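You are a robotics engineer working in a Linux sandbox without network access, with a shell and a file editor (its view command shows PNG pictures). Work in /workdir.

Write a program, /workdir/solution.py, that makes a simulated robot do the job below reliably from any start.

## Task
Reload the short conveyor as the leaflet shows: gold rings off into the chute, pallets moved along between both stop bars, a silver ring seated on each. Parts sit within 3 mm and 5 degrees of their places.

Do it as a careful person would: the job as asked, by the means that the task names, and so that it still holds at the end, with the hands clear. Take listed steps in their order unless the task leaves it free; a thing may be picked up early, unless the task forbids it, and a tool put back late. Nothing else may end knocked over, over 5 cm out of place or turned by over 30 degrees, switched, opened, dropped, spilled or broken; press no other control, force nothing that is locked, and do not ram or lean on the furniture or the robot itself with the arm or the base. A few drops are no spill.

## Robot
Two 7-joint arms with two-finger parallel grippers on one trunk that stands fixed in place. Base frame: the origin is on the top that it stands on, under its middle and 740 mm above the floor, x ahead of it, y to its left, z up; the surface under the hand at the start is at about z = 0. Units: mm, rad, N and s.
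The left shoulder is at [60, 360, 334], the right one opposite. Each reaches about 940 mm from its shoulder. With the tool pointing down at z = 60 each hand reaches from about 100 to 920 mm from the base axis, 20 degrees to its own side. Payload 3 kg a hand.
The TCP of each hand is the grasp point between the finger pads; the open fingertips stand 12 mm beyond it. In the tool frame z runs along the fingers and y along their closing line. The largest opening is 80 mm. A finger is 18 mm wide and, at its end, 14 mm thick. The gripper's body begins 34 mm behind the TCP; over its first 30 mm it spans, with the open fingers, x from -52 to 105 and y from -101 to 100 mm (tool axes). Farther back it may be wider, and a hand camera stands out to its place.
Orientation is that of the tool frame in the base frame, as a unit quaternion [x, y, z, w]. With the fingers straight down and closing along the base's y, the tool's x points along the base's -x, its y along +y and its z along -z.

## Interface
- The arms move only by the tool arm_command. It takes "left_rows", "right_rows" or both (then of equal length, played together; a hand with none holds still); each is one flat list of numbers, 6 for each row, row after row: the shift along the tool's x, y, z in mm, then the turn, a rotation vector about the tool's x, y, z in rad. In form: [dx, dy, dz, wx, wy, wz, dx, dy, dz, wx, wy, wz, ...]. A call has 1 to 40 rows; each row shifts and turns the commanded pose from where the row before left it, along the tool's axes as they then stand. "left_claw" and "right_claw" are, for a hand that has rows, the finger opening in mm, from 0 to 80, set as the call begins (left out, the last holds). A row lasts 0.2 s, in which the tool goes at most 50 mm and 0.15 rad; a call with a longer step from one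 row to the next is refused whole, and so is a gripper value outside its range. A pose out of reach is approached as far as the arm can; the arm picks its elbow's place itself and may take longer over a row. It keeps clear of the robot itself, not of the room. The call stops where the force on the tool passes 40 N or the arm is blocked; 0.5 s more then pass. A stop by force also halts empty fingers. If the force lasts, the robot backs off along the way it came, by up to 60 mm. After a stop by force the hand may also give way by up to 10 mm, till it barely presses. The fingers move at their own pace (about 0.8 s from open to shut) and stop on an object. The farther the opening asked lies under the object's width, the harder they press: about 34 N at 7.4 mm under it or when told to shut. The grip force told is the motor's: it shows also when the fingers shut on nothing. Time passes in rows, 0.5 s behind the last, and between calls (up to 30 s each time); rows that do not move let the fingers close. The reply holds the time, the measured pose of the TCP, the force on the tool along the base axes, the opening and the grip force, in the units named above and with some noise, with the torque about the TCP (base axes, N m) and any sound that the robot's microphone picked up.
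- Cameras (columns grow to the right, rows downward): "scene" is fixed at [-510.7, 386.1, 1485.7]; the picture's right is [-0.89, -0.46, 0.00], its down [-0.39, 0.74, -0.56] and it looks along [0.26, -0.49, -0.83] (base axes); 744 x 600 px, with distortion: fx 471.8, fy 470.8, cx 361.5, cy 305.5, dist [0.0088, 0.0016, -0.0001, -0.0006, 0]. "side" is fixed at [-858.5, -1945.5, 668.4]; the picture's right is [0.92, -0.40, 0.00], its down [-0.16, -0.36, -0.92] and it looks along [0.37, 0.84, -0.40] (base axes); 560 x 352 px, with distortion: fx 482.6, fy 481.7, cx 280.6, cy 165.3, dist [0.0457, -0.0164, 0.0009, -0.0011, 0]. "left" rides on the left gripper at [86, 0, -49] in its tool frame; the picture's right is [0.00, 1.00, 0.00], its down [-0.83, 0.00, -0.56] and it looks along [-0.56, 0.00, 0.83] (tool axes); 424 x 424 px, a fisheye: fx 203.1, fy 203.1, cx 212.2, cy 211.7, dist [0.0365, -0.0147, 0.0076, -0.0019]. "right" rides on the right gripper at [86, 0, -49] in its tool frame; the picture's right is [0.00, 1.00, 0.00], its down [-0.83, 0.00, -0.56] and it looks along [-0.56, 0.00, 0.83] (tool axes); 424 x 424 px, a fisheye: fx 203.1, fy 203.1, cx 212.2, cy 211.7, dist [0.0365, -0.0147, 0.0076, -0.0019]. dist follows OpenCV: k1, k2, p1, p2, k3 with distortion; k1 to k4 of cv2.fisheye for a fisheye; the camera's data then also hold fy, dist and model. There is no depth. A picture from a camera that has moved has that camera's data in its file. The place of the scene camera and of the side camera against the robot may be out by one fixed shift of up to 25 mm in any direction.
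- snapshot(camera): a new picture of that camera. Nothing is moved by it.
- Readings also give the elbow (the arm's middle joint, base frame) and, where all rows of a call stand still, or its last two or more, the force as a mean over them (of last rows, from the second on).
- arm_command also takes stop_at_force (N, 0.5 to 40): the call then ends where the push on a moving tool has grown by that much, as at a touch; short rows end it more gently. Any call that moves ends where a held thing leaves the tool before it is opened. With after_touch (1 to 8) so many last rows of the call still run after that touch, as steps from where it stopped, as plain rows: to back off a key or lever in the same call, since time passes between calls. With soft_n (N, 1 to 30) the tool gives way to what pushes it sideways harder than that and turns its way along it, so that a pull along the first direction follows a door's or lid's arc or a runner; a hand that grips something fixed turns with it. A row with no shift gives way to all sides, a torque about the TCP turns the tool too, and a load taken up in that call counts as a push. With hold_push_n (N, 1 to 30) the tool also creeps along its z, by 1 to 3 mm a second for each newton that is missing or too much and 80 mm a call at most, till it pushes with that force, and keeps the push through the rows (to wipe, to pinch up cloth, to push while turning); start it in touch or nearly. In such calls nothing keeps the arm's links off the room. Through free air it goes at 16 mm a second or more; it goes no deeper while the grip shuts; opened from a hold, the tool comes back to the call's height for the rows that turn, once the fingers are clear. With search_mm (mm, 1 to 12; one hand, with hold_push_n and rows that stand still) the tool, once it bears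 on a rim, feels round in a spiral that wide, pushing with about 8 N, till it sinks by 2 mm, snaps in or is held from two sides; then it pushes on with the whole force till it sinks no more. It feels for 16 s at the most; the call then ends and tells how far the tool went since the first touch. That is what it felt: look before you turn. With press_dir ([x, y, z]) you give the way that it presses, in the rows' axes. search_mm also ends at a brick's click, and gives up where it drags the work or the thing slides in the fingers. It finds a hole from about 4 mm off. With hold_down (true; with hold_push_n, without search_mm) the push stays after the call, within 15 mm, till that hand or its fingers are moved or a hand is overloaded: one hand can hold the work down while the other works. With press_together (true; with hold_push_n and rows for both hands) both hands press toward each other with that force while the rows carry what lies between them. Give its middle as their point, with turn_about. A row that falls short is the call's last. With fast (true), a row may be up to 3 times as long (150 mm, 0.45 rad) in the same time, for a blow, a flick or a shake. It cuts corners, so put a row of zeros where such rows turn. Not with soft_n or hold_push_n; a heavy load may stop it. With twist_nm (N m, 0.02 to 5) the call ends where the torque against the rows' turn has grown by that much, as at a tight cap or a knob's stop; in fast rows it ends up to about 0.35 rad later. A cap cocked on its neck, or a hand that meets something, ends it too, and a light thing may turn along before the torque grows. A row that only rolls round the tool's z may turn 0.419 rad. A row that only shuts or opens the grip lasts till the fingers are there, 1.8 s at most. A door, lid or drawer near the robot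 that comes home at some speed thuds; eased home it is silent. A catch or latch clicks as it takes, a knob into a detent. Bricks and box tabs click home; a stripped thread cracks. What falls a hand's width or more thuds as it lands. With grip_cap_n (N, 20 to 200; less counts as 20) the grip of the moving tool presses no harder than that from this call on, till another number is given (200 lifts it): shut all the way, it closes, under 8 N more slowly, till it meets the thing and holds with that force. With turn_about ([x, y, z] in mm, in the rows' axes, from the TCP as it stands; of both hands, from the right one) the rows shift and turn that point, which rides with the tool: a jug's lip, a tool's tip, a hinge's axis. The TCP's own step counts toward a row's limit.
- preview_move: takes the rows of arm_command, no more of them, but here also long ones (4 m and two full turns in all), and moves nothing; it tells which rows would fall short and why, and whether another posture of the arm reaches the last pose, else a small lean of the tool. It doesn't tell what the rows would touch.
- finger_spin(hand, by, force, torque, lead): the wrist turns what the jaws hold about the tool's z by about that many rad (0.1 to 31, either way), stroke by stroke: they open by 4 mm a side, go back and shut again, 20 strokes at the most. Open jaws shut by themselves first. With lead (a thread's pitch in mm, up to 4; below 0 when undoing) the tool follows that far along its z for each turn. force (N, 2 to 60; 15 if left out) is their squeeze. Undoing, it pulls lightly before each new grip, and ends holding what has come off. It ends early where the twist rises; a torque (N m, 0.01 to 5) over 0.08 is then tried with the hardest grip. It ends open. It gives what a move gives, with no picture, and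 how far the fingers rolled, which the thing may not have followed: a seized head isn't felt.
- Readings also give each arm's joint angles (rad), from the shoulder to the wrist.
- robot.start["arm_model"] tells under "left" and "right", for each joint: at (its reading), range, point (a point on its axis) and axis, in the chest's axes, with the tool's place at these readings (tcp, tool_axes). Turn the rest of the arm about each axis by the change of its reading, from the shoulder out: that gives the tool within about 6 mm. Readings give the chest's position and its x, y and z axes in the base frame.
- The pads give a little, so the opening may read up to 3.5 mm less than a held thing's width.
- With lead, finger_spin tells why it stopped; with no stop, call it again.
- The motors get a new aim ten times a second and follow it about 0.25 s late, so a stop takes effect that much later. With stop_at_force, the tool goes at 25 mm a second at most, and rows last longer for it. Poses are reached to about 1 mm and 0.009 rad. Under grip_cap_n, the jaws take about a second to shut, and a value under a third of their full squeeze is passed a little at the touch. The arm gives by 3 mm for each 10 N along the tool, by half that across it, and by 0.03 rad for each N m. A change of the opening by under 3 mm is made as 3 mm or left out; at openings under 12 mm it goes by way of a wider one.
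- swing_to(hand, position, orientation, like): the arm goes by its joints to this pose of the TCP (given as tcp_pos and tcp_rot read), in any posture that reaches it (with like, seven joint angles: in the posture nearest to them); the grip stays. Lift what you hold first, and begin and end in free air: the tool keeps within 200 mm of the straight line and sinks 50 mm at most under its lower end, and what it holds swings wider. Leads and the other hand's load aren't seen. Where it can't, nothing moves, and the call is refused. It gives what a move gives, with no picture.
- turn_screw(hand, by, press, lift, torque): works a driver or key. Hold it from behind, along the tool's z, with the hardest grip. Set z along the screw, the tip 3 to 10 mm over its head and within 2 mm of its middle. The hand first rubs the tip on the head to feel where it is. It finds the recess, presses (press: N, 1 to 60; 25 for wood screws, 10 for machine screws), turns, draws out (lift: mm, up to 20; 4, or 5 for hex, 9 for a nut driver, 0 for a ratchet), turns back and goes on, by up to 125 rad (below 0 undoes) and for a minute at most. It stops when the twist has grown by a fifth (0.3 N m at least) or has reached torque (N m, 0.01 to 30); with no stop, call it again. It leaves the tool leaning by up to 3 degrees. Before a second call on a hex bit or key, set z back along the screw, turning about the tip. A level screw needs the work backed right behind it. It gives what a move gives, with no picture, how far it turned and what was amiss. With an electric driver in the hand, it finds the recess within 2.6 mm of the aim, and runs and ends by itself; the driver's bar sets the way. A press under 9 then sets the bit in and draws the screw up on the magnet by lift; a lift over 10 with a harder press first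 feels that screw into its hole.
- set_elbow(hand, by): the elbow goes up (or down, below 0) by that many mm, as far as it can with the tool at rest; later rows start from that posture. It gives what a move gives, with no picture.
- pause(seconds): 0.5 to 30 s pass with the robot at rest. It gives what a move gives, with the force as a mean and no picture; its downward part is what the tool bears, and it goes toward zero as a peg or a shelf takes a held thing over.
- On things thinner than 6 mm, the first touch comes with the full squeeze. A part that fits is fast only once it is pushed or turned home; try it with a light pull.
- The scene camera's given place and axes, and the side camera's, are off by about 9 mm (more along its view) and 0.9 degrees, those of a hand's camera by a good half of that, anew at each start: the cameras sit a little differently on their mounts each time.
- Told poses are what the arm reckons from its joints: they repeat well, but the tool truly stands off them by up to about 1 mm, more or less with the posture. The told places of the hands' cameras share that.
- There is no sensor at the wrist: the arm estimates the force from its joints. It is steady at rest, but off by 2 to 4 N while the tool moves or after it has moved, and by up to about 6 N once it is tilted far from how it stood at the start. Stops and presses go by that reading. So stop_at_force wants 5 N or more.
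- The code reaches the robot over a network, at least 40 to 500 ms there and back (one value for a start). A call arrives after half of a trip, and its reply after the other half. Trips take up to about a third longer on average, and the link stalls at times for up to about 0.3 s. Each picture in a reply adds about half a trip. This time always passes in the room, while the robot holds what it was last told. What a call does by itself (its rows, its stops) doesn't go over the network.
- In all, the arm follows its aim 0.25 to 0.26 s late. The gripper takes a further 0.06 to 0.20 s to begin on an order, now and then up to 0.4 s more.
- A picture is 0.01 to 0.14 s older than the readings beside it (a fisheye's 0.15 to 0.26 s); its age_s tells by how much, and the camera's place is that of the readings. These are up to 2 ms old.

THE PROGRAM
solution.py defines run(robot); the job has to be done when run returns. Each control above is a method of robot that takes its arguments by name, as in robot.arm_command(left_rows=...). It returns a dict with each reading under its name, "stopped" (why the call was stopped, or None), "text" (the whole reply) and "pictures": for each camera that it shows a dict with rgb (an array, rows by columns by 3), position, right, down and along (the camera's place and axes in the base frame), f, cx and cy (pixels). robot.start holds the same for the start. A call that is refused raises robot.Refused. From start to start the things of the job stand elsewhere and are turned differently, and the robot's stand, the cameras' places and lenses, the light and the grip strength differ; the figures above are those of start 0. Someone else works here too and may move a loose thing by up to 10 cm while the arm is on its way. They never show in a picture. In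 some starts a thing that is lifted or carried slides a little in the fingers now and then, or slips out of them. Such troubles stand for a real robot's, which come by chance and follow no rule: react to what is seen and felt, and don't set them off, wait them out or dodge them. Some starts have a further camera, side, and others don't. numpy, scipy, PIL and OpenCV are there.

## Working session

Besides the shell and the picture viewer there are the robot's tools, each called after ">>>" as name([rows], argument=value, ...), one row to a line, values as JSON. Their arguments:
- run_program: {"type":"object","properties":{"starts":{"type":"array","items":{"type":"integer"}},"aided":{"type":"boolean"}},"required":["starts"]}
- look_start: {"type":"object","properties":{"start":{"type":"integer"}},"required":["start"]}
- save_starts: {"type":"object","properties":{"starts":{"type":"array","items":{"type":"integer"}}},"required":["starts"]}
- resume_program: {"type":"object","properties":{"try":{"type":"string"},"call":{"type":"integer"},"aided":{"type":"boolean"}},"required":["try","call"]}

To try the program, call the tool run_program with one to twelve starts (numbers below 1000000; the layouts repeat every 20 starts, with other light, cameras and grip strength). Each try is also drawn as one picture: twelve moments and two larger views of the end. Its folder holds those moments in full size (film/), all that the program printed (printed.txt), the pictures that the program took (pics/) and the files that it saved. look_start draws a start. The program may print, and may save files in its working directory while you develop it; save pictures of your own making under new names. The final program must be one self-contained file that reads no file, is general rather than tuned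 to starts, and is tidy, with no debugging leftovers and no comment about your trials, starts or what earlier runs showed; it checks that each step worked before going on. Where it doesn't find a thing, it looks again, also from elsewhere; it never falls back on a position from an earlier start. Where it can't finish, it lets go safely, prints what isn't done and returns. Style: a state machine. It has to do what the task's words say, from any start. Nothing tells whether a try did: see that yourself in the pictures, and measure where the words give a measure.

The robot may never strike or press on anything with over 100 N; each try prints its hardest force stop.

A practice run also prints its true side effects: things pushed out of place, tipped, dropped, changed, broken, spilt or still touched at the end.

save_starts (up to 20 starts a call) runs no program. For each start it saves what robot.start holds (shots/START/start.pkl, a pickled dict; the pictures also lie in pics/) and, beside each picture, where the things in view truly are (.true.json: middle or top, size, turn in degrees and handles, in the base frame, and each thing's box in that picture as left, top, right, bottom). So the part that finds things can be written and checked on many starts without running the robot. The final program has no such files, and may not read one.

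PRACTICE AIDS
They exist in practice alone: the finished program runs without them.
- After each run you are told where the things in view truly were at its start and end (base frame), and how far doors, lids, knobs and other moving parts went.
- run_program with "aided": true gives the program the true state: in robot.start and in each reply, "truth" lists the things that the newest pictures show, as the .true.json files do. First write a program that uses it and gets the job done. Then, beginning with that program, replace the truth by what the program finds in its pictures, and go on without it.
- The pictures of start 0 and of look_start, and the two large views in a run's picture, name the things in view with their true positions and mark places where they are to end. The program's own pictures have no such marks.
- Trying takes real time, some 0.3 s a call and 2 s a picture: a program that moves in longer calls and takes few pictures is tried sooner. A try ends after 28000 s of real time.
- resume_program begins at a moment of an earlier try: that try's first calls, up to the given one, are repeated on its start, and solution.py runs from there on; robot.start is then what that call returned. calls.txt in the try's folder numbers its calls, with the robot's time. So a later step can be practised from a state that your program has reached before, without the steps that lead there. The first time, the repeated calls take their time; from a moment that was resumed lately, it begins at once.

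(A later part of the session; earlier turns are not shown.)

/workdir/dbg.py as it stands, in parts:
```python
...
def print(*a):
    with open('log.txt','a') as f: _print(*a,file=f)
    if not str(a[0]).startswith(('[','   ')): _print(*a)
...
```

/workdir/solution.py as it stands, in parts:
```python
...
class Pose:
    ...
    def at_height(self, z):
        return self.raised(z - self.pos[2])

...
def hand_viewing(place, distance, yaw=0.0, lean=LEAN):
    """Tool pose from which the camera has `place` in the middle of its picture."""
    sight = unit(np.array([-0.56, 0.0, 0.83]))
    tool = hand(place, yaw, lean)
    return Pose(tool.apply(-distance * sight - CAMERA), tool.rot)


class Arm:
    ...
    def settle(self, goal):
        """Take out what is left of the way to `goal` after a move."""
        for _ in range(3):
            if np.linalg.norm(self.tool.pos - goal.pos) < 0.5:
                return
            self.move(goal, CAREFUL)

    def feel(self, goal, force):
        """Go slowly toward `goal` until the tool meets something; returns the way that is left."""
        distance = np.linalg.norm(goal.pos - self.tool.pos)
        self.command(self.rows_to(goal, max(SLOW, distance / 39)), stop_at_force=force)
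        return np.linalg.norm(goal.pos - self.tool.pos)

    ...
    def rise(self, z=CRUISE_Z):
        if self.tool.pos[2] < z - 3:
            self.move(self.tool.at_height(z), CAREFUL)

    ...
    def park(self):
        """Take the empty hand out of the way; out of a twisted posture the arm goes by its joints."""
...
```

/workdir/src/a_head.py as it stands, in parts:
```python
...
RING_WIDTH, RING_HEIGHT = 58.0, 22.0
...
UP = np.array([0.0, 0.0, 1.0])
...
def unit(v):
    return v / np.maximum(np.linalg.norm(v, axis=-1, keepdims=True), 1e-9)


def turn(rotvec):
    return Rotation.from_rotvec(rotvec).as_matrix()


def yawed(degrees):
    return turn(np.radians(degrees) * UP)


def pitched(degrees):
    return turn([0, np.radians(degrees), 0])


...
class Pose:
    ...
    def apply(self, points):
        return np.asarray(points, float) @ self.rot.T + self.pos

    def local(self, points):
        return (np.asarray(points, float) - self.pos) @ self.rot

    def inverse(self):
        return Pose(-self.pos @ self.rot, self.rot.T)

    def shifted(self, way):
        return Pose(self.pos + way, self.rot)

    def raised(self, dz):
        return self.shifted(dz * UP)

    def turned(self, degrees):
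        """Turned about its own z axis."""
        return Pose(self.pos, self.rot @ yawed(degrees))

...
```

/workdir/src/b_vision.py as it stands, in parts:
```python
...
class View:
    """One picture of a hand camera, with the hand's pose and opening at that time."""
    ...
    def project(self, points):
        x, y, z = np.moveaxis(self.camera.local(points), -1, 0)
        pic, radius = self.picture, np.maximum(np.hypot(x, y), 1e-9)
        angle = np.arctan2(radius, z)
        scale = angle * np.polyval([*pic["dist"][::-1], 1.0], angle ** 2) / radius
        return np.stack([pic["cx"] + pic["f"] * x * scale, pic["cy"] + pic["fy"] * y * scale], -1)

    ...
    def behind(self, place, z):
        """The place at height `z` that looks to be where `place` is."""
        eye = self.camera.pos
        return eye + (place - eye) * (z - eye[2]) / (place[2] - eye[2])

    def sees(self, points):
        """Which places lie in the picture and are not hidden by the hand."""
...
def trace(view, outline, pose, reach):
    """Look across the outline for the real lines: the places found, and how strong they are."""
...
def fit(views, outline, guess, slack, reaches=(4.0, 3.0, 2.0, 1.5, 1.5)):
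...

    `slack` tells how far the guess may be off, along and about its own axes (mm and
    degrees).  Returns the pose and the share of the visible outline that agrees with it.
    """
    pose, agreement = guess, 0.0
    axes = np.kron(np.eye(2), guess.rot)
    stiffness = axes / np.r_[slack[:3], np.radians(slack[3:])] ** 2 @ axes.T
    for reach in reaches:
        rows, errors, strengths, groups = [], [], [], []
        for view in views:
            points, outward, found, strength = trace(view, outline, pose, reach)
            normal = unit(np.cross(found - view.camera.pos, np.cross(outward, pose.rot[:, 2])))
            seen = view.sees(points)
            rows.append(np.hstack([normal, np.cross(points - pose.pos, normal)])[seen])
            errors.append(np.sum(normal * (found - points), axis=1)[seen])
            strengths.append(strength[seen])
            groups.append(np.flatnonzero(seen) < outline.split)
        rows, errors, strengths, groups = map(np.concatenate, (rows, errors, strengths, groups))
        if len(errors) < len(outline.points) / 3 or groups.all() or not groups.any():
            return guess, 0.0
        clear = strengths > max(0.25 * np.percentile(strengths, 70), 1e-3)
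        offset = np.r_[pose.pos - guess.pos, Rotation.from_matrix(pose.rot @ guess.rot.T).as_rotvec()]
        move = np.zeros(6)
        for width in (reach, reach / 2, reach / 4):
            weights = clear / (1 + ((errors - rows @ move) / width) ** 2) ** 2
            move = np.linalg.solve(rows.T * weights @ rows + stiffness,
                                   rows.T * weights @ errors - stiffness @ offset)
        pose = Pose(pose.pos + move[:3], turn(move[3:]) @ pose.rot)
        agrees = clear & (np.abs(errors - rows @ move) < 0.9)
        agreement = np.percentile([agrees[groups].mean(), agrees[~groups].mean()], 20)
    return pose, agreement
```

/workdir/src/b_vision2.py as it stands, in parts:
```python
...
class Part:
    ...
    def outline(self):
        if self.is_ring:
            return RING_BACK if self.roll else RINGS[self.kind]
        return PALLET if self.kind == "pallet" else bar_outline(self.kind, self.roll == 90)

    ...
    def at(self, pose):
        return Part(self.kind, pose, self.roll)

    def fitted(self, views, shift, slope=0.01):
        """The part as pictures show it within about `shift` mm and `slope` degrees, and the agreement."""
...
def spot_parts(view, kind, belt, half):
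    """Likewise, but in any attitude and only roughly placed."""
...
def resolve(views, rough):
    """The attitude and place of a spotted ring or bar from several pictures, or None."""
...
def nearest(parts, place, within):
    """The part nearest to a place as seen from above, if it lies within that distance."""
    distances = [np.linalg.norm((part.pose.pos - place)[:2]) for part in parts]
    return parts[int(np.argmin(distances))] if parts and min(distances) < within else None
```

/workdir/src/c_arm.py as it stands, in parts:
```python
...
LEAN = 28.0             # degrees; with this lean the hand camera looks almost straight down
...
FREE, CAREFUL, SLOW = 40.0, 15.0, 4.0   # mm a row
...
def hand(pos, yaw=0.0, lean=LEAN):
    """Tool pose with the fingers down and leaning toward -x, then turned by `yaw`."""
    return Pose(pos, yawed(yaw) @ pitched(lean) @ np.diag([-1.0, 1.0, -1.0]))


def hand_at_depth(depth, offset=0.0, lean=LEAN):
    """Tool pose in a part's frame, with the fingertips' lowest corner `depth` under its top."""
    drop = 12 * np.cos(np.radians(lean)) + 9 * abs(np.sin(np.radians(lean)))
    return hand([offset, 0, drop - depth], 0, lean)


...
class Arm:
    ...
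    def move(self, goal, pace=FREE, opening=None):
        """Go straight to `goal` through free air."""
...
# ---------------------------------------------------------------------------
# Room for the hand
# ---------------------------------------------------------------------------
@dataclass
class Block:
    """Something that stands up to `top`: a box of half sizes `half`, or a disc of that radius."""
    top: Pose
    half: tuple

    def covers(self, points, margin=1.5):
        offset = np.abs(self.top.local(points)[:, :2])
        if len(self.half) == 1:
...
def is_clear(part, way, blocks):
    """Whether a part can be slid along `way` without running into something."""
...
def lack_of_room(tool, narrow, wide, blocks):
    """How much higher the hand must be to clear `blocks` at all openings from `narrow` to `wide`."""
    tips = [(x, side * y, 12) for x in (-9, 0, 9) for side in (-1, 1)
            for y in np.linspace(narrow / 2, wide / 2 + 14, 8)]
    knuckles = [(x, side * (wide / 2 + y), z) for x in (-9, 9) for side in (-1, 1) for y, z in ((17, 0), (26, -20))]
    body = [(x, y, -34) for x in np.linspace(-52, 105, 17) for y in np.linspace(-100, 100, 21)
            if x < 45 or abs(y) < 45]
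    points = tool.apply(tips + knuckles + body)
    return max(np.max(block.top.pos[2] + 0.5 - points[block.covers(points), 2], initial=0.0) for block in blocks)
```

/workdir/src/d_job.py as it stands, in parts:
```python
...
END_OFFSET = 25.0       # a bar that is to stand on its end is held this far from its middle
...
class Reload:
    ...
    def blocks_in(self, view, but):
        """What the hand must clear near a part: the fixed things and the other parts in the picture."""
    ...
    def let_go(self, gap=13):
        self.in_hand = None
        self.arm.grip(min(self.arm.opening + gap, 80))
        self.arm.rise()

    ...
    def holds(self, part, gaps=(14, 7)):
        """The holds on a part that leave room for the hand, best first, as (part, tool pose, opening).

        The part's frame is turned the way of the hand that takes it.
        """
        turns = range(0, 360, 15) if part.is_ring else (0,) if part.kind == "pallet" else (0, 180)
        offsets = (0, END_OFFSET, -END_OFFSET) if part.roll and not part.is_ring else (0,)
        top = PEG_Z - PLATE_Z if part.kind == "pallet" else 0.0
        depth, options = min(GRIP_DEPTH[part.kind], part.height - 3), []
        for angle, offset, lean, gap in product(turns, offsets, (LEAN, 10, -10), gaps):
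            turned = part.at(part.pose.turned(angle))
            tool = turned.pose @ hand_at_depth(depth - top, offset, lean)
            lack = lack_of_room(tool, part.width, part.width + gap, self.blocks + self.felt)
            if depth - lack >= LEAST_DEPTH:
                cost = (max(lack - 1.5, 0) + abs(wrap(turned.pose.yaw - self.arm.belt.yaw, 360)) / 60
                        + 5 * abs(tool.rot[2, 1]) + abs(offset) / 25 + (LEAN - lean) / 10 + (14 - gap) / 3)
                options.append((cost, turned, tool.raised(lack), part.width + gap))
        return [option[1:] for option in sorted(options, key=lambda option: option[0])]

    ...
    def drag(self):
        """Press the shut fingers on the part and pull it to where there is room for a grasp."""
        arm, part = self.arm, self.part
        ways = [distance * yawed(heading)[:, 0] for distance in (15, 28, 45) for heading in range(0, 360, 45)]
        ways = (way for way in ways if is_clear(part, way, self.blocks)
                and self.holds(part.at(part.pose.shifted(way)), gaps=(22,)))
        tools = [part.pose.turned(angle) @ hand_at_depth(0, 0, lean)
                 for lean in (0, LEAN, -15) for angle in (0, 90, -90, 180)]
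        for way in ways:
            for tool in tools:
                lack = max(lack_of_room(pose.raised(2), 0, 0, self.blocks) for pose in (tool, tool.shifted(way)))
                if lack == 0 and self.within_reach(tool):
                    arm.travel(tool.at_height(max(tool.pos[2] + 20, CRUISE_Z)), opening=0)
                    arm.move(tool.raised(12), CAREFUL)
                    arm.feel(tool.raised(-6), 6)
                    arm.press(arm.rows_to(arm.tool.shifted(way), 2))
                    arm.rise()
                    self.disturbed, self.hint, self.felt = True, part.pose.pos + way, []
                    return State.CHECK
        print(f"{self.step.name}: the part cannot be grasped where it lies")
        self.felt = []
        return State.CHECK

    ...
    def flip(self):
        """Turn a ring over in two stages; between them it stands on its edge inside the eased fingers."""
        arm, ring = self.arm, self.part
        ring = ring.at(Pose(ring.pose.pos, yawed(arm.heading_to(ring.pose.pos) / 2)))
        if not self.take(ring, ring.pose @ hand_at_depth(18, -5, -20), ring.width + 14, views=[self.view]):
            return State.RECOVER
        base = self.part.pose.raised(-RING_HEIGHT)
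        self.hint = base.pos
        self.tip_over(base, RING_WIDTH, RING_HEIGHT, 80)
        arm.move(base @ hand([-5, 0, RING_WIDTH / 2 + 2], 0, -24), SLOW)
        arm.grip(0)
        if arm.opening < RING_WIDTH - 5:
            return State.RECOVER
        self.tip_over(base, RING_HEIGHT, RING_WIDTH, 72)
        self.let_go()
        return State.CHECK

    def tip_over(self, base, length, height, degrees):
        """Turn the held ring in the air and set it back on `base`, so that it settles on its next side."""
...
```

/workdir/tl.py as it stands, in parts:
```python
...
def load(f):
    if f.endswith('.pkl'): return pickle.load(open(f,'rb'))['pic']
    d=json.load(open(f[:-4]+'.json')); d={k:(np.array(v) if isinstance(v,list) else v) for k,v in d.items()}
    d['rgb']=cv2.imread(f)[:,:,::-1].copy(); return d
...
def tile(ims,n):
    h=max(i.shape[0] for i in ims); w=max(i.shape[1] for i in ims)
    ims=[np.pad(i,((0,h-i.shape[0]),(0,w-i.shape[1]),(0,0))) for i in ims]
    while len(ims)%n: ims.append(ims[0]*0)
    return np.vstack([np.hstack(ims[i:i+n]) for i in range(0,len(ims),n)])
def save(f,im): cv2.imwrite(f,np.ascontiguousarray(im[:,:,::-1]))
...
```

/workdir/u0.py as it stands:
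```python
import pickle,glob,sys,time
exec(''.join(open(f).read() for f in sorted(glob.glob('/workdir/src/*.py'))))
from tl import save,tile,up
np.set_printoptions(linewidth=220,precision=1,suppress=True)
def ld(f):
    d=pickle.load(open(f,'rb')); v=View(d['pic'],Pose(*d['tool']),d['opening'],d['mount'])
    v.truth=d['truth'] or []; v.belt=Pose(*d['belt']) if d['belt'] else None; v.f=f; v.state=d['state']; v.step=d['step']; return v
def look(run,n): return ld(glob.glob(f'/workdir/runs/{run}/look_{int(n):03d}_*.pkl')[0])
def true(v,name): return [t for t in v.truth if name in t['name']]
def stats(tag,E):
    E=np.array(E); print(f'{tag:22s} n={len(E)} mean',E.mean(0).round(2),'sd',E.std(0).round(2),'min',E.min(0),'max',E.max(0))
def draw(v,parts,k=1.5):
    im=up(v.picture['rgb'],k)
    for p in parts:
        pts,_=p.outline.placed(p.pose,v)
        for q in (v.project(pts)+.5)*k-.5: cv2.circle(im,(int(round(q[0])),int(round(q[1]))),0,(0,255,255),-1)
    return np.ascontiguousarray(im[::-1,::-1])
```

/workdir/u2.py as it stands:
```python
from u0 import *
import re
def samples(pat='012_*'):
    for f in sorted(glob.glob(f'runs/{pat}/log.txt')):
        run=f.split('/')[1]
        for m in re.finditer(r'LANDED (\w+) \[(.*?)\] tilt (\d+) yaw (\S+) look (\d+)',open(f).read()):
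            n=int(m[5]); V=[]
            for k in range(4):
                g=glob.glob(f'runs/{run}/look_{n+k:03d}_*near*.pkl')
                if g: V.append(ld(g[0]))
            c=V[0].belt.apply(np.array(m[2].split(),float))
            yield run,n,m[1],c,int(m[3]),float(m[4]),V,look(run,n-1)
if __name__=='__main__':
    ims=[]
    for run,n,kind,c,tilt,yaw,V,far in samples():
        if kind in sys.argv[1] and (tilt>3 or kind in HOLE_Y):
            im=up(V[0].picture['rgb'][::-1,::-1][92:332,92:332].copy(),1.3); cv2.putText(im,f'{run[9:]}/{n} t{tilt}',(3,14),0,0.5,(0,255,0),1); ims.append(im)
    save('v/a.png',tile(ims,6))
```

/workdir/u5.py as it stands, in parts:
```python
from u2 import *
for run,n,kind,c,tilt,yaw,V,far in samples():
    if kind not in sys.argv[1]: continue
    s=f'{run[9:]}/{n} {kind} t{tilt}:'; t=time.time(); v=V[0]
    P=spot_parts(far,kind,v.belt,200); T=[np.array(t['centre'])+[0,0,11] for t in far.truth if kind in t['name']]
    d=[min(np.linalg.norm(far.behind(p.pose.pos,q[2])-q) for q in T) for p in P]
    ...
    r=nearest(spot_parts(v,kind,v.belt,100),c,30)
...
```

View /workdir/runs/020_start11/film.png

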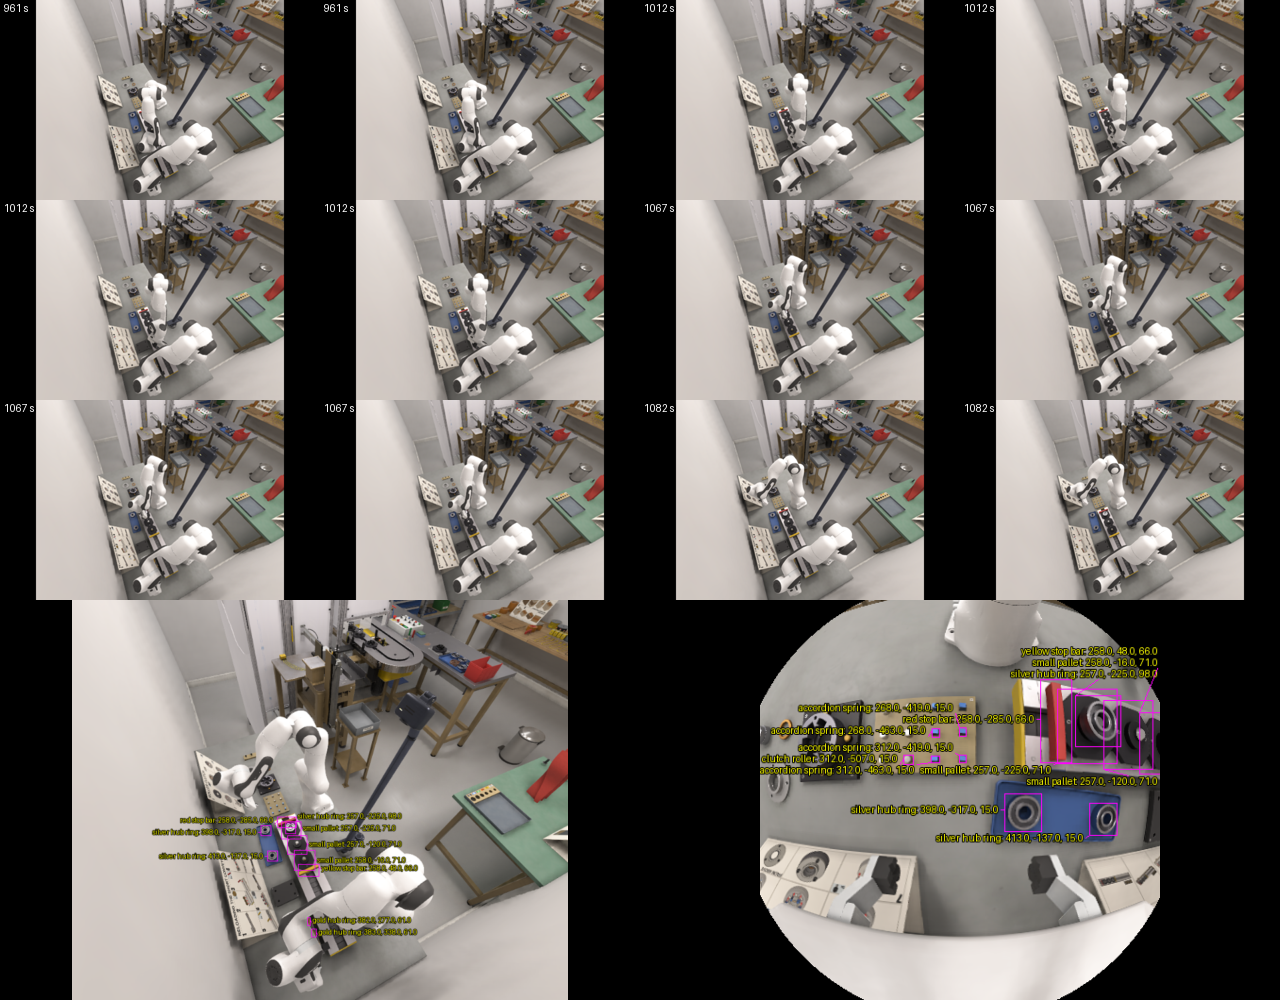

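```bash
cd /workdir && python - <<'E'
s=open('src/d_job.py').read()
s=s.replace('''        self.tip_over(base, RING_HEIGHT, RING_WIDTH, 72)
        self.let_go()
''','''        self.tip_over(base, RING_HEIGHT, RING_WIDTH, 72)
        arm.move(base @ hand(90 * UP), CAREFUL)
''')
open('src/d_job.py','w').write(s)
E
grep -n "find 3\|drag" runs/018_start14/log.txt | sed 's/  */ /g' | cut -c1-130 | head -8
cat > t3.py <<'E'
from u0 import *
for n in (67,72,77):
    V=[look('018_start14',n+k) for k in range(3)]; v=V[0]
    t=true(v,'red')[0]; print(n,v.state,v.belt.local(t['centre']),t['yaw'] if 'yaw' in t else t)
    r=nearest(spot_parts(v,'red',v.belt,100),np.array(t['centre']),60); print(' rough',v.belt.local(r.pose.pos),r.pose.yaw)
    for roll in (0,90):
        R=[]
        for z in range(18,125,12):
            for s in (0,-25,25):
                p,a=Part('red',Pose(v.behind(r.pose.pos,z),r.pose.rot@pitched(s)),roll).fitted(V,9,20); R.append((round(a,2),z,s,v.belt.local(p.pose.pos).round().tolist(),round(p.pose.tilt)))
        print(' ',roll,sorted(R,reverse=True)[:3])
E
python t3.py
```

```text
44:[369] find 3 -> GRASP L63 red [160.4 58. 42.2] tilt 0 yaw 0 roll 0 ERR [-1.6 -0.6 -0.1] tt 0
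50:[414] find 3 -> GRASP L69 red [127.8 151.4 15.6] tilt 0 yaw 22 roll 90 ERR [ 0.8 -6.2 -10.7] tt 90
53:[429] drag 3 -> CHECK L69 
55:[435] find 3 -> GRASP L74 red [113.7 147.1 113.2] tilt 24 yaw 18 roll 180 ERR [-13.4 -10.5 86.9] tt 90
59:[464] find 3 -> GRASP L80 red [127.8 151.3 15.2] tilt 0 yaw 22 roll 90 ERR [ 0.7 -6.3 -11.2] tt 90
62:[479] drag 3 -> CHECK L80 
64:[485] find 3 -> GRASP L85 red [127.7 151.3 15.7] tilt 0 yaw 22 roll 90 ERR [ 0.6 -6.3 -10.7] tt 90
67:[501] drag 3 -> CHECK L85 
67 find [127.1 157.6   8.4] -96.0
 rough [122.1 147.4  16.4] 17.545741366658717
  0 [(np.float64(0.52), 102, 0, [117.0, 151.0, 108.0], 0), (np.float64(0.5), 114, -25, [119.0, 150.0, 117.0], 21), (np.float64(0.49), 102, 25, [114.0, 150.0, 106.0], 29)]
  90 [(np.float64(0.58), 42, 0, [128.0, 151.0, 16.0], 0), (np.float64(0.58), 42, -25, [128.0, 152.0, 16.0], 1), (np.float64(0.58), 30, 0, [128.0, 151.0, 16.0], 0)]
72 find [127.1 157.6   8.4] -96.0
 rough [121.9 147.6  16.4] 17.637639563078015
  0 [(np.float64(0.57), 114, -25, [114.0, 147.0, 113.0], 24), (np.float64(0.52), 114, 25, [111.0, 149.0, 116.0], 24), (np.float64(0.51), 102, 25, [111.0, 149.0, 103.0], 30)]
  90 [(np.float64(0.56), 114, -25, [117.0, 148.0, 115.0], 19), (np.float64(0.55), 42, 0, [128.0, 151.0, 15.0], 0), (np.float64(0.55), 42, -25, [128.0, 151.0, 15.0], 1)]
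77 find [127.1 157.6   8.4] -96.0
 rough [120.  147.   16.4] 17.243639151093873
  0 [(np.float64(0.56), 30, -25, [129.0, 147.0, 14.0], 2), (np.float64(0.56), 18, -25, [129.0, 147.0, 14.0], 2), (np.float64(0.55), 42, -25, [129.0, 147.0, 14.0], 2)]
  90 [(np.float64(0.64), 30, 0, [128.0, 151.0, 15.0], 1), (np.float64(0.64), 30, -25, [128.0, 151.0, 15.0], 2), (np.float64(0.64), 18, 0, [128.0, 151.0, 15.0], 1)]
```

```bash
cd /workdir && (python u5.py "gold silver red yellow" > /tmp/before.txt &) ; sleep 1; python - <<'E'
s=open('src/b_vision.py').read()
old=s[s.index("        rows, errors, strengths, groups = [], [], [], []"):]
new='''        rows, errors, strengths, groups, owners = [], [], [], [], []
        for number, view in enumerate(views):
            points, outward, found, strength = trace(view, outline, pose, reach)
            normal = unit(np.cross(found - view.camera.pos, np.cross(outward, pose.rot[:, 2])))
            seen = view.sees(points)
            rows.append(np.hstack([normal, np.cross(points - pose.pos, normal)])[seen])
            errors.append(np.sum(normal * (found - points), axis=1)[seen])
            strengths.append(strength[seen])
            groups.append(np.flatnonzero(seen) < outline.split)
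            owners.append(np.full(seen.sum(), number))
        rows, errors, strengths, groups, owners = map(np.concatenate, (rows, errors, strengths, groups, owners))
        if len(errors) < len(outline.points) / 3 or groups.all() or not groups.any():
            return guess, 0.0
        clear = strengths > max(0.25 * np.percentile(strengths, 70), 1e-3)
        offset = np.r_[pose.pos - guess.pos, Rotation.from_matrix(pose.rot @ guess.rot.T).as_rotvec()]
        move = np.zeros(6)
        for width in (reach, reach / 2, reach / 4):
            weights = clear / (1 + ((errors - rows @ move) / width) ** 2) ** 2
            move = np.linalg.solve(rows.T * weights @ rows + stiffness,
                                   rows.T * weights @ errors - stiffness @ offset)
        pose = Pose(pose.pos + move[:3], turn(move[3:]) @ pose.rot)
        agrees = clear & (np.abs(errors - rows @ move) < 0.9)
        subsets = [groups, ~groups, *(owners == number for number in np.unique(owners))]
        agreement = np.percentile([agrees[subset].mean() for subset in subsets], 20)
    return pose, agreement

'''
open('src/b_vision.py','w').write(s.replace(old,new))
E
python t3.py; python u5.py "gold silver red yellow" > /tmp/after.txt; sleep 5; sed -i 's/ [0-9.]*s$//' /tmp/before.txt /tmp/after.txt; wc -l /tmp/before.txt; diff /tmp/before.txt /tmp/after.txt; grep -v "false 0" /tmp/after.txt
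```

```text
67 find [127.1 157.6   8.4] -96.0
 rough [122.1 147.4  16.4] 17.545741366658717
  0 [(np.float64(0.51), 102, 0, [117.0, 151.0, 108.0], 0), (np.float64(0.48), 114, -25, [119.0, 150.0, 117.0], 21), (np.float64(0.47), 102, 25, [114.0, 150.0, 106.0], 29)]
  90 [(np.float64(0.5), 114, -25, [118.0, 150.0, 117.0], 23), (np.float64(0.49), 114, 0, [119.0, 151.0, 116.0], 4), (np.float64(0.49), 42, 0, [128.0, 151.0, 16.0], 0)]
72 find [127.1 157.6   8.4] -96.0
 rough [121.9 147.6  16.4] 17.637639563078015
  0 [(np.float64(0.53), 114, -25, [114.0, 147.0, 113.0], 24), (np.float64(0.51), 114, 25, [111.0, 149.0, 116.0], 24), (np.float64(0.48), 102, 0, [114.0, 150.0, 104.0], 3)]
  90 [(np.float64(0.52), 114, -25, [117.0, 148.0, 115.0], 19), (np.float64(0.5), 114, 25, [109.0, 148.0, 113.0], 26), (np.float64(0.5), 102, -25, [110.0, 149.0, 103.0], 28)]
77 find [127.1 157.6   8.4] -96.0
 rough [120.  147.   16.4] 17.243639151093873
  0 [(np.float64(0.47), 42, -25, [129.0, 147.0, 14.0], 2), (np.float64(0.47), 30, -25, [129.0, 147.0, 14.0], 2), (np.float64(0.47), 18, -25, [129.0, 147.0, 14.0], 2)]
  90 [(np.float64(0.56), 30, 0, [128.0, 151.0, 15.0], 1), (np.float64(0.56), 30, -25, [128.0, 151.0, 15.0], 2), (np.float64(0.56), 18, 0, [128.0, 151.0, 15.0], 1)]
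45 /tmp/before.txt
32c32
< 6/26 gold t37: far 15 false 0 roll 0 tilt 37 err [ 2.1 -0.9 -0.4] rough 0.366
---
> 6/26 gold t37: far 15 false 0 roll 0 tilt 37 err [ 2.1 -0.9 -0.4] rough 0.365
36c36
< 6/54 silver t0: far 1 false 0 roll 0 tilt 0 err [-0.2 -0.1  1.7] rough 0.254
---
> 6/54 silver t0: far 1 false 0 roll 0 tilt 0 err [-0.1 -0.1  1.7] rough 0.253
40c40
< 7/33 gold t0: far 3 false 0 roll 0 tilt 0 err [ 1.6 -0.4  1.5] rough 0.190
---
> 7/33 gold t0: far 3 false 0 roll 0 tilt 0 err [ 1.6 -0.4  1.4] rough 0.190
3/54 silver t0: far 1 false 1 roll 0 tilt 0 err [-0.   0.3  1.3] rough 0.179
```

```bash
cd /workdir && python - <<'E'
s=open('src/b_vision.py').read()
s=s.replace("groups, owners = [], [], [], [], []","groups = [], [], [], []").replace("for number, view in enumerate(views):\n            points, outward, found","for view in views:\n            points, outward, found")
s=s.replace("            owners.append(np.full(seen.sum(), number))\n","").replace("groups, owners = map(np.concatenate, (rows, errors, strengths, groups, owners))","groups = map(np.concatenate, (rows, errors, strengths, groups))")
s=s.replace('''        subsets = [groups, ~groups, *(owners == number for number in np.unique(owners))]
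        agreement = np.percentile([agrees[subset].mean() for subset in subsets], 20)''','''        agreement = np.percentile([agrees[groups].mean(), agrees[~groups].mean()], 20)''')
s=s.replace("max(0.25 * np.percentile(strengths, 70), 1e-3)","max(*np.percentile(strengths, (70, 95)) * (0.25, 0.12), 1e-3)")
open('src/b_vision.py','w').write(s)
E
python t3.py | grep -v "rough\|find"| cut -c1-140; python u5.py "gold silver red yellow" > /tmp/after.txt;  sed -i 's/ [0-9.]*s$//' /tmp/after.txt; diff /tmp/before.txt /tmp/after.txt
```

```text
  0 [(np.float64(0.43), 114, -25, [116.0, 150.0, 112.0], 22), (np.float64(0.35), 42, -25, [130.0, 150.0, 29.0], 6), (np.float64(0.34), 66, 2
  90 [(np.float64(0.58), 42, 0, [128.0, 151.0, 16.0], 0), (np.float64(0.58), 42, -25, [128.0, 152.0, 16.0], 1), (np.float64(0.58), 30, 0, [1
  0 [(np.float64(0.37), 42, -25, [129.0, 149.0, 28.0], 8), (np.float64(0.36), 30, -25, [129.0, 149.0, 27.0], 7), (np.float64(0.35), 30, 0, [
  90 [(np.float64(0.55), 42, 0, [128.0, 151.0, 15.0], 0), (np.float64(0.55), 42, -25, [128.0, 151.0, 15.0], 1), (np.float64(0.55), 30, 0, [1
  0 [(np.float64(0.56), 30, -25, [129.0, 147.0, 14.0], 2), (np.float64(0.56), 18, -25, [129.0, 147.0, 14.0], 2), (np.float64(0.55), 42, -25,
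  90 [(np.float64(0.64), 30, 0, [128.0, 151.0, 15.0], 1), (np.float64(0.64), 30, -25, [128.0, 151.0, 15.0], 2), (np.float64(0.64), 18, 0, [1
45c45
< 7/68 silver t164: far 1 false 0 roll 180 tilt 15 err [-0.1  0.4  2.3] rough 0.008
---
> 7/68 silver t164: far 1 false 0 roll 180 tilt 15 err [0.1 0.4 2.3] rough 0.008
```

```bash
cd /workdir && python - <<'E'
s=open('src/d_job.py').read()
s=s.replace('''        tools = [part.pose.turned(angle) @ hand_at_depth(0, 0, lean)
                 for lean in (0, LEAN, -15) for angle in (0, 90, -90, 180)]
''','''        offsets = (0,) if part.is_ring else (0, END_OFFSET, -END_OFFSET)
        tools = [(part.pose @ Pose([offset, 0, abs(side) / 5], turn([0, np.radians(side), 0]))).turned(angle)
                 @ hand_at_depth(0, 0, lean) for side, offset, lean, angle
                 in product((0, 22, -22), offsets, (0, LEAN, -15), (0, 90, -90, 180))]
''')
open('src/d_job.py','w').write(s)
E
cat > t4.py <<'E'
from u0 import *
class A: pass
V=[look('018_start14',67+k) for k in range(3)]; v=V[0]; belt=v.belt
part=resolve(V,spot_parts(v,'red',belt,100)[0])
J=Reload.__new__(Reload); J.arm=A(); J.arm.belt=belt; J.felt=[]; J.blocks=J.blocks_in(v,part)
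print(len(J.blocks), belt.local(part.pose.pos))
t=time.time()
ways = [distance * yawed(heading)[:, 0] for distance in (15, 28, 45) for heading in range(0, 360, 45)]
for way in ways:
    c=is_clear(part,way,J.blocks); h=len(J.holds(part.at(part.pose.shifted(way)), gaps=(22,))); h2=len(J.holds(part.at(part.pose.shifted(way))))
    if c: print(way,c,h,h2)
print(time.time()-t)
R=[]
for side,offset,lean,angle in product((0,22,-22),(0,25,-25,-40),(0,LEAN,-15,45),(0,90,-90,180)):
    tool=(part.pose @ Pose([offset, 0, abs(side) / 5], pitched(side))).turned(angle)@ hand_at_depth(0, 0, lean)
    R.append((round(lack_of_room(tool.raised(2),0,0,J.blocks),1),side,offset,lean,angle))
print(sorted(R)[:10])
E
python t4.py
```

```text
35 [127.8 151.4  15.6]
[15.  0.  0.] True 0 0
[ -0. -15.   0.] True 0 0
[ 10.6 -10.6   0. ] True 0 0
[28.  0.  0.] True 0 0
[ -0. -28.   0.] True 0 0
[ 19.8 -19.8   0. ] True 0 0
[45.  0.  0.] True 0 0
[ -0. -45.   0.] True 0 0
[ 31.8 -31.8   0. ] True 0 0
1.2341327667236328
[(np.float64(16.9), 22, -40, -15, 90), (np.float64(26.7), -22, -40, -15, 180), (np.float64(26.7), 22, -40, -15, 0), (np.float64(28.2), 0, -40, 28.0, -90), (np.float64(29.8), 22, -40, 0, -90), (np.float64(29.9), -22, -25, 45, 0), (np.float64(30.9), 0, -40, 0, 180), (np.float64(31.3), 0, -40, -15, 180), (np.float64(31.5), 22, -40, 0, 0), (np.float64(31.8), 0, -40, -15, 90)]
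```

```bash
cd /workdir && python - <<'E'
s=open('src/d_job.py').read()
old=s[s.index("        offsets = (0,) if part.is_ring else (0, END_OFFSET, -END_OFFSET)\n        tools"):s.index("        for way in ways:")]
s=s.replace(old,'''        tools = [(part.pose @ Pose([offset, 0, 0])).turned(angle) @ hand_at_depth(0, 0, lean)
                 for offset, lean, angle in product((0,) if part.is_ring else (0, 25, -25, 48, -48),
                                                    (0, LEAN, -15, 45), (0, 90, -90, 180))]
''')
s=s.replace("offsets = (0, END_OFFSET, -END_OFFSET) if part.roll and not part.is_ring else (0,)","offsets = (0, 25, -25, 38, -38) if part.roll and not part.is_ring else (0,)")
s=s.replace("product(turns, offsets, (LEAN, 10, -10), gaps)","product(turns, offsets, (LEAN, 10, -10, 42), gaps)")
s=s.replace("abs(offset) / 25 + (LEAN - lean) / 10","(offset / 25) ** 2 + abs(LEAN - lean) / 10")
open('src/d_job.py','w').write(s)
E
cat > t4.py <<'E'
from u0 import *
class A: pass
V=[look('018_start14',67+k) for k in range(3)]; v=V[0]; belt=v.belt
part=resolve(V,spot_parts(v,'red',belt,100)[0])
J=Reload.__new__(Reload); J.arm=A(); J.arm.belt=belt; J.felt=[]; J.blocks=J.blocks_in(v,part)
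def status(part):
    H=J.holds(part)
    if H:
        p,tool,o=H[0]; h=p.pose.inverse()@tool
        return f'H{h.pos[0]:.0f}/{np.degrees(np.arcsin(-h.rot[0,2])):.0f}'
    tools = [(part.pose @ Pose([offset, 0, 0])).turned(angle) @ hand_at_depth(0, 0, lean) for offset, lean, angle in product((0, 25, -25, 48, -48),(0, LEAN, -15, 45), (0, 90, -90, 180))]
    tools=[t for t in tools if lack_of_room(t.raised(2),0,0,J.blocks)==0]
    if not tools: return 'none'
    for way in [distance * yawed(heading)[:, 0] for distance in (15, 28, 45) for heading in range(0, 360, 45)]:
        if is_clear(part,way,J.blocks) and J.holds(part.at(part.pose.shifted(way)), gaps=(22,)) and any(lack_of_room(t.shifted(way).raised(2),0,0,J.blocks)==0 for t in tools): return f'D{way[0]:.0f},{way[1]:.0f}'
    return 'stuck'
print(status(part))
for yaw in (-25,0,25):
    for x in (130,150,170):
        print(yaw,x,[status(part.at(belt@Pose([x,y,16],yawed(yaw)))) for y in (-45,90,110,130,150)])
E
time python t4.py
```

```text
none
-25 130 ['H25/10', 'stuck', 'H0/28', 'stuck', 'none']
-25 150 ['H-25/28', 'D-20,20', 'D-15,0', 'D-20,-20', 'none']
-25 170 ['H-25/28', 'H-38/28', 'stuck', 'stuck', 'none']
0 130 ['H-38/28', 'D32,32', 'H38/42', 'stuck', 'stuck']
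0 150 ['H0/28', 'D0,28', 'H25/28', 'H38/10', 'none']
0 170 ['H0/28', 'stuck', 'H25/10', 'H25/10', 'none']
25 130 ['H0/28', 'none', 'none', 'none', 'none']
25 150 ['H-25/28', 'none', 'none', 'none', 'none']
25 170 ['H-38/28', 'stuck', 'none', 'none', 'none']
real	0m10.725s
user	0m10.806s
sys	0m0.100s
```

```bash
cd /workdir && cat src/*.py > solution.py && cat >> solution.py <<'E'

def run(robot):
    arm=Arm(robot,'right',dict(robot.start))
    edge=308-70.0   # start 0, near side of the deck
    arm.rise(340); arm.move(hand([300,-150,200],0,0),opening=0)
    for yaw,lean,ds in ((0,0,(22,28,34,40,46,52)),(0,20,(36,44,52,60)),(45,0,(55,65,75,85,95)),(90,0,(80,90,97,104))):
        out=[]
        for d in ds:
            try:
                top=hand([edge-d,-150,100],yaw,lean); arm.move(top); arm.move(top.at_height(74),CAREFUL); arm.settle(top.at_height(74))
                left=arm.feel(top.at_height(17),7)
                out.append(f'{edge-arm.tool.pos[0]:.0f}:{arm.tool.pos[2]:.1f}{"*" if arm.readings["stopped"] else ""}')
                arm.move(top,CAREFUL)
            except Blocked as e: out.append(f'{d}:{str(e)[:20]}')
        print(yaw,lean,' '.join(out))
    arm.park()
E
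```

```text
(no output)
```

>>> run_program(starts=[0], aided=true)

```text
start 0: the program ran to its end; ended at 97 s after 61 calls; force stops 1, the hardest at 40 N; side effects: none; picture: runs/021_start0/film.png
truly, at the start (base frame, mm): gold hub ring middle [308.0, 175.0, 98.0], turned 180.0 degrees; small pallet middle [308.0, 175.0, 71.0], turned -90.0 degrees; silver hub ring middle [474.0, -139.0, 15.0], turned 178.0 degrees; gold hub ring middle [308.0, 285.0, 98.0], turned 180.0 degrees; small pallet middle [308.0, 285.0, 71.0], turned -90.0 degrees; silver hub ring middle [471.0, -229.0, 15.0], turned 178.0 degrees; gold hub ring middle [310.0, 399.0, 98.0], turned 180.0 degrees; small pallet middle [310.0, 399.0, 71.0], turned -90.0 degrees; silver hub ring middle [469.0, -319.0, 15.0], turned 178.0 degrees; red stop bar middle [468.0, 118.0, 24.0], turned -90.0 degrees; yellow stop bar middle [468.0, 62.0, 24.0], turned -90.0 degrees; conveyor leaflet middle [648.0, 45.0, 133.0], turned -91.0 degrees; blank tray middle [471.0, -229.0, 6.0], turned -92.0 degrees; accordion spring middle [362.0, -419.0, 15.0], turned -90.0 degrees; accordion spring middle [318.0, -419.0, 15.0], turned -90.0 degrees
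truly, at the end (base frame, mm): gold hub ring middle [308.0, 175.0, 98.0], turned 180.0 degrees; small pallet middle [308.0, 175.0, 71.0], turned -90.0 degrees; silver hub ring middle [474.0, -139.0, 15.0], turned 178.0 degrees; gold hub ring middle [308.0, 285.0, 98.0], turned 180.0 degrees; small pallet middle [308.0, 285.0, 71.0], turned -90.0 degrees; silver hub ring middle [471.0, -229.0, 15.0], turned 178.0 degrees; gold hub ring middle [310.0, 399.0, 98.0], turned 180.0 degrees; small pallet middle [310.0, 399.0, 71.0], turned -90.0 degrees; silver hub ring middle [469.0, -319.0, 15.0], turned 178.0 degrees; red stop bar middle [468.0, 118.0, 24.0], turned -90.0 degrees; yellow stop bar middle [468.0, 62.0, 24.0], turned -90.0 degrees; accordion spring middle [362.0, -419.0, 15.0], turned -90.0 degrees; accordion spring middle [362.0, -463.0, 15.0], turned -90.0 degrees; accordion spring middle [318.0, -419.0, 15.0], turned -90.0 degrees; accordion spring middle [318.0, -463.0, 15.0], turned -90.0 degrees; clutch roller middle [362.0, -507.0, 15.0], turned -180.0 degrees
0 0 22:16.6 28:17.2 34:17.2 40:17.4 40:the pose is out of r 46:the pose is out of r 52:the pose is out of r
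0 20 36:35.2* 44:35.1* 52:35.1* 60:34.8*
45 0 55:the pose is out of r 65:the pose is out of r 75:the pose is out of r 85:the pose is out of r 95:the pose is out of r
90 0 80:the pose is out of r 90:the pose is out of r 97:the pose is out of r 104:the pose is out of r
```

```bash
cd /workdir && cat src/*.py > solution.py && cat >> solution.py <<'E'

import pickle
def run(robot):
    rd=dict(robot.start); R=Arm(robot,'right',rd); L=Arm(robot,'left',rd); out=[]
    R.rise(340); L.rise(340); L.move(L.parking.at_height(340)); R.move(hand([450,-60,330],0,0),opening=30)
    L.move(hand([450,400,340],-90,0))
    for yaw,lean in ((0,0),(90,0),(90,-60),(45,0)):
        R.move(hand([450,-60,330],yaw,lean))
        try: L.move(hand_viewing(np.array([450,-60,365.]),290,-90,-50))
        except Blocked as e: print(e)
        v=L.look(); out.append((v.picture,(v.tool.pos,v.tool.rot),(R.tool.pos,R.tool.rot)))
    pickle.dump(out,open('hand.pkl','wb'))
E
```

```text
(no output)
```

>>> run_program(starts=[0], aided=true)

```text
start 0: the program ran to its end; ended at 33 s after 21 calls; force stops 0; side effects: none; picture: runs/022_start0/film.png
truly, at the start (base frame, mm): gold hub ring middle [308.0, 175.0, 98.0], turned 180.0 degrees; small pallet middle [308.0, 175.0, 71.0], turned -90.0 degrees; silver hub ring middle [474.0, -139.0, 15.0], turned 178.0 degrees; gold hub ring middle [308.0, 285.0, 98.0], turned 180.0 degrees; small pallet middle [308.0, 285.0, 71.0], turned -90.0 degrees; silver hub ring middle [471.0, -229.0, 15.0], turned 178.0 degrees; gold hub ring middle [310.0, 399.0, 98.0], turned 180.0 degrees; small pallet middle [310.0, 399.0, 71.0], turned -90.0 degrees; silver hub ring middle [469.0, -319.0, 15.0], turned 178.0 degrees; red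 stop bar middle [468.0, 118.0, 24.0], turned -90.0 degrees; yellow stop bar middle [468.0, 62.0, 24.0], turned -90.0 degrees; conveyor leaflet middle [648.0, 45.0, 133.0], turned -91.0 degrees; blank tray middle [471.0, -229.0, 6.0], turned -92.0 degrees; accordion spring middle [362.0, -419.0, 15.0], turned -90.0 degrees; accordion spring middle [318.0, -419.0, 15.0], turned -90.0 degrees
truly, at the end (base frame, mm): gold hub ring middle [308.0, 175.0, 98.0], turned 180.0 degrees; small pallet middle [308.0, 175.0, 71.0], turned -90.0 degrees; silver hub ring middle [474.0, -139.0, 15.0], turned 178.0 degrees; gold hub ring middle [308.0, 285.0, 98.0], turned 180.0 degrees; small pallet middle [308.0, 285.0, 71.0], turned -90.0 degrees; silver hub ring middle [471.0, -229.0, 15.0], turned 178.0 degrees; gold hub ring middle [310.0, 399.0, 98.0], turned 180.0 degrees; small pallet middle [310.0, 399.0, 71.0], turned -90.0 degrees; silver hub ring middle [469.0, -319.0, 15.0], turned 178.0 degrees; red stop bar middle [468.0, 118.0, 24.0], turned -90.0 degrees; yellow stop bar middle [468.0, 62.0, 24.0], turned -90.0 degrees; conveyor leaflet middle [648.0, 45.0, 133.0], turned -91.0 degrees; blank tray middle [471.0, -229.0, 6.0], turned -92.0 degrees
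```

```bash
cd /workdir && cat > t5.py <<'E'
from u0 import *
D=pickle.load(open(glob.glob('runs/022_start0/hand.pkl')[0],'rb')); ims=[]
for k,(pic,lt,rt) in enumerate(D[:3]):
    v=View(pic,Pose(*lt),80,np.zeros(6)); R=Pose(*rt)
    s=0.5; a=np.arange(-150,150,s); b=np.arange(-150,40,s)
    B,A=np.meshgrid(b,a,indexing='ij')
    if k==0: P=np.stack([A,0*A,B],-1)
    elif k==1: P=np.stack([0*A,A,B],-1)
    else: P=np.stack([B*1.0+80,A,0*A-40],-1)
    im=cv2.remap(pic['rgb'],v.project(R.apply(P)).astype(np.float32),None,cv2.INTER_CUBIC)
    for x in range(-100,101,50): cv2.line(im,(int((x+150)/s),0),(int((x+150)/s),999),(0,255,0),1)
    for z in ((0,-34,-46,-64) if k<2 else (-80,-132,-30)): cv2.line(im,(0,int((z+150)/s)),(999,int((z+150)/s)),(255,0,0),1)
    ims.append(im); print(R.local(v.camera.pos))
save('v/a.png',tile(ims,3))
E
python t5.py
```

```text
[  1.7 288.1 -64.5]
[-287.4   -0.7  -66. ]
[-201.6    0.6  216.3]
```

View /workdir/v/a.png

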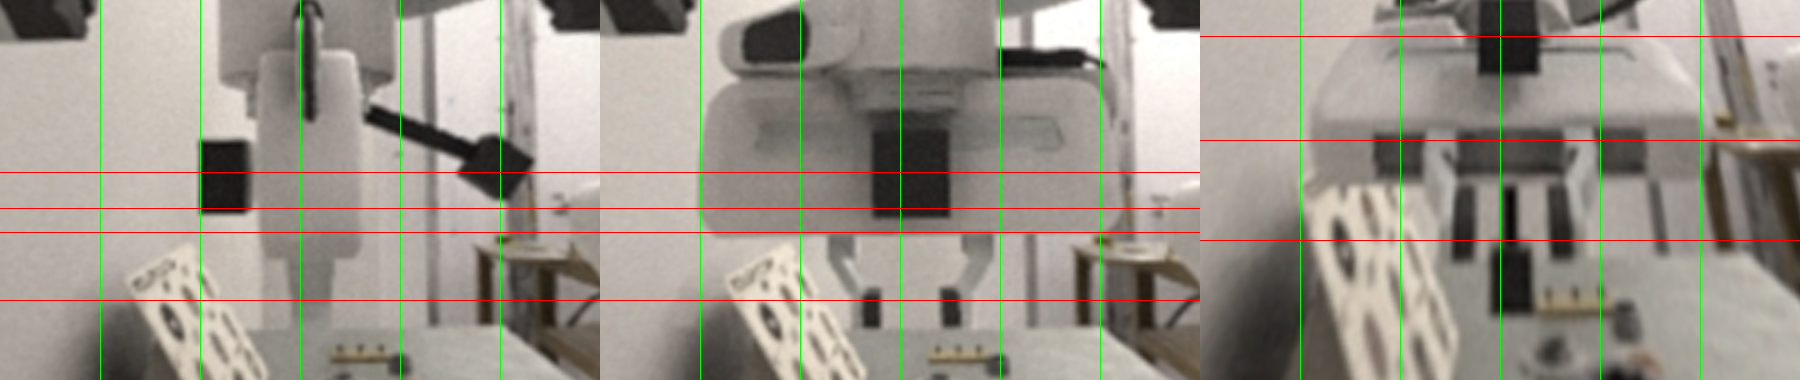

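```bash
cd /workdir && python - <<'E'
s=open('src/c_arm.py').read()
old=s[s.index("    body = [(x, y, -34)"):s.index("    return max(np.max(block.top")]
s=s.replace(old,"    points = tool.apply(tips + knuckles + HAND_BODY)\n")
s=s.replace('''# Room for the hand
# ---------------------------------------------------------------------------
''','''# Room for the hand
# ---------------------------------------------------------------------------
HAND_BODY = [   # points on its underside, in the tool frame: slab, box, camera, wrist
    *[(x, y, z) for x, z in ((0, -34), (-20, -34), (20, -34), (-27, -65), (27, -65)) for y in range(-100, 101, 10)],
    *[(x, y, z) for x, z in ((-32, -45), (-42, -45), (-53, -45), (-53, -82)) for y in (-20, -7, 7, 20)],
    *product((70, 88, 106), (-15, 0, 15), (-44,)),
    *product((-45, 45), (-45, 0, 45), (-105,))]


''')
open('src/c_arm.py','w').write(s)
E
python t4.py
```

```text
none
-25 130 ['H25/28', 'D11,11', 'H0/28', 'H38/28', 'D-0,-15']
-25 150 ['H25/28', 'H-38/42', 'H0/28', 'H25/28', 'H25/28']
-25 170 ['H-25/28', 'H-38/28', 'H0/28', 'H0/28', 'H0/28']
0 130 ['H-38/28', 'D32,32', 'H38/28', 'D15,0', 'D11,-11']
0 150 ['H0/28', 'D0,28', 'H25/28', 'H38/10', 'H38/10']
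0 170 ['H0/28', 'D0,28', 'H0/28', 'H25/-10', 'D11,11']
25 130 ['H-25/28', 'stuck', 'none', 'none', 'none']
25 150 ['H-25/28', 'stuck', 'stuck', 'none', 'none']
25 170 ['H-25/28', 'stuck', 'stuck', 'none', 'none']
```

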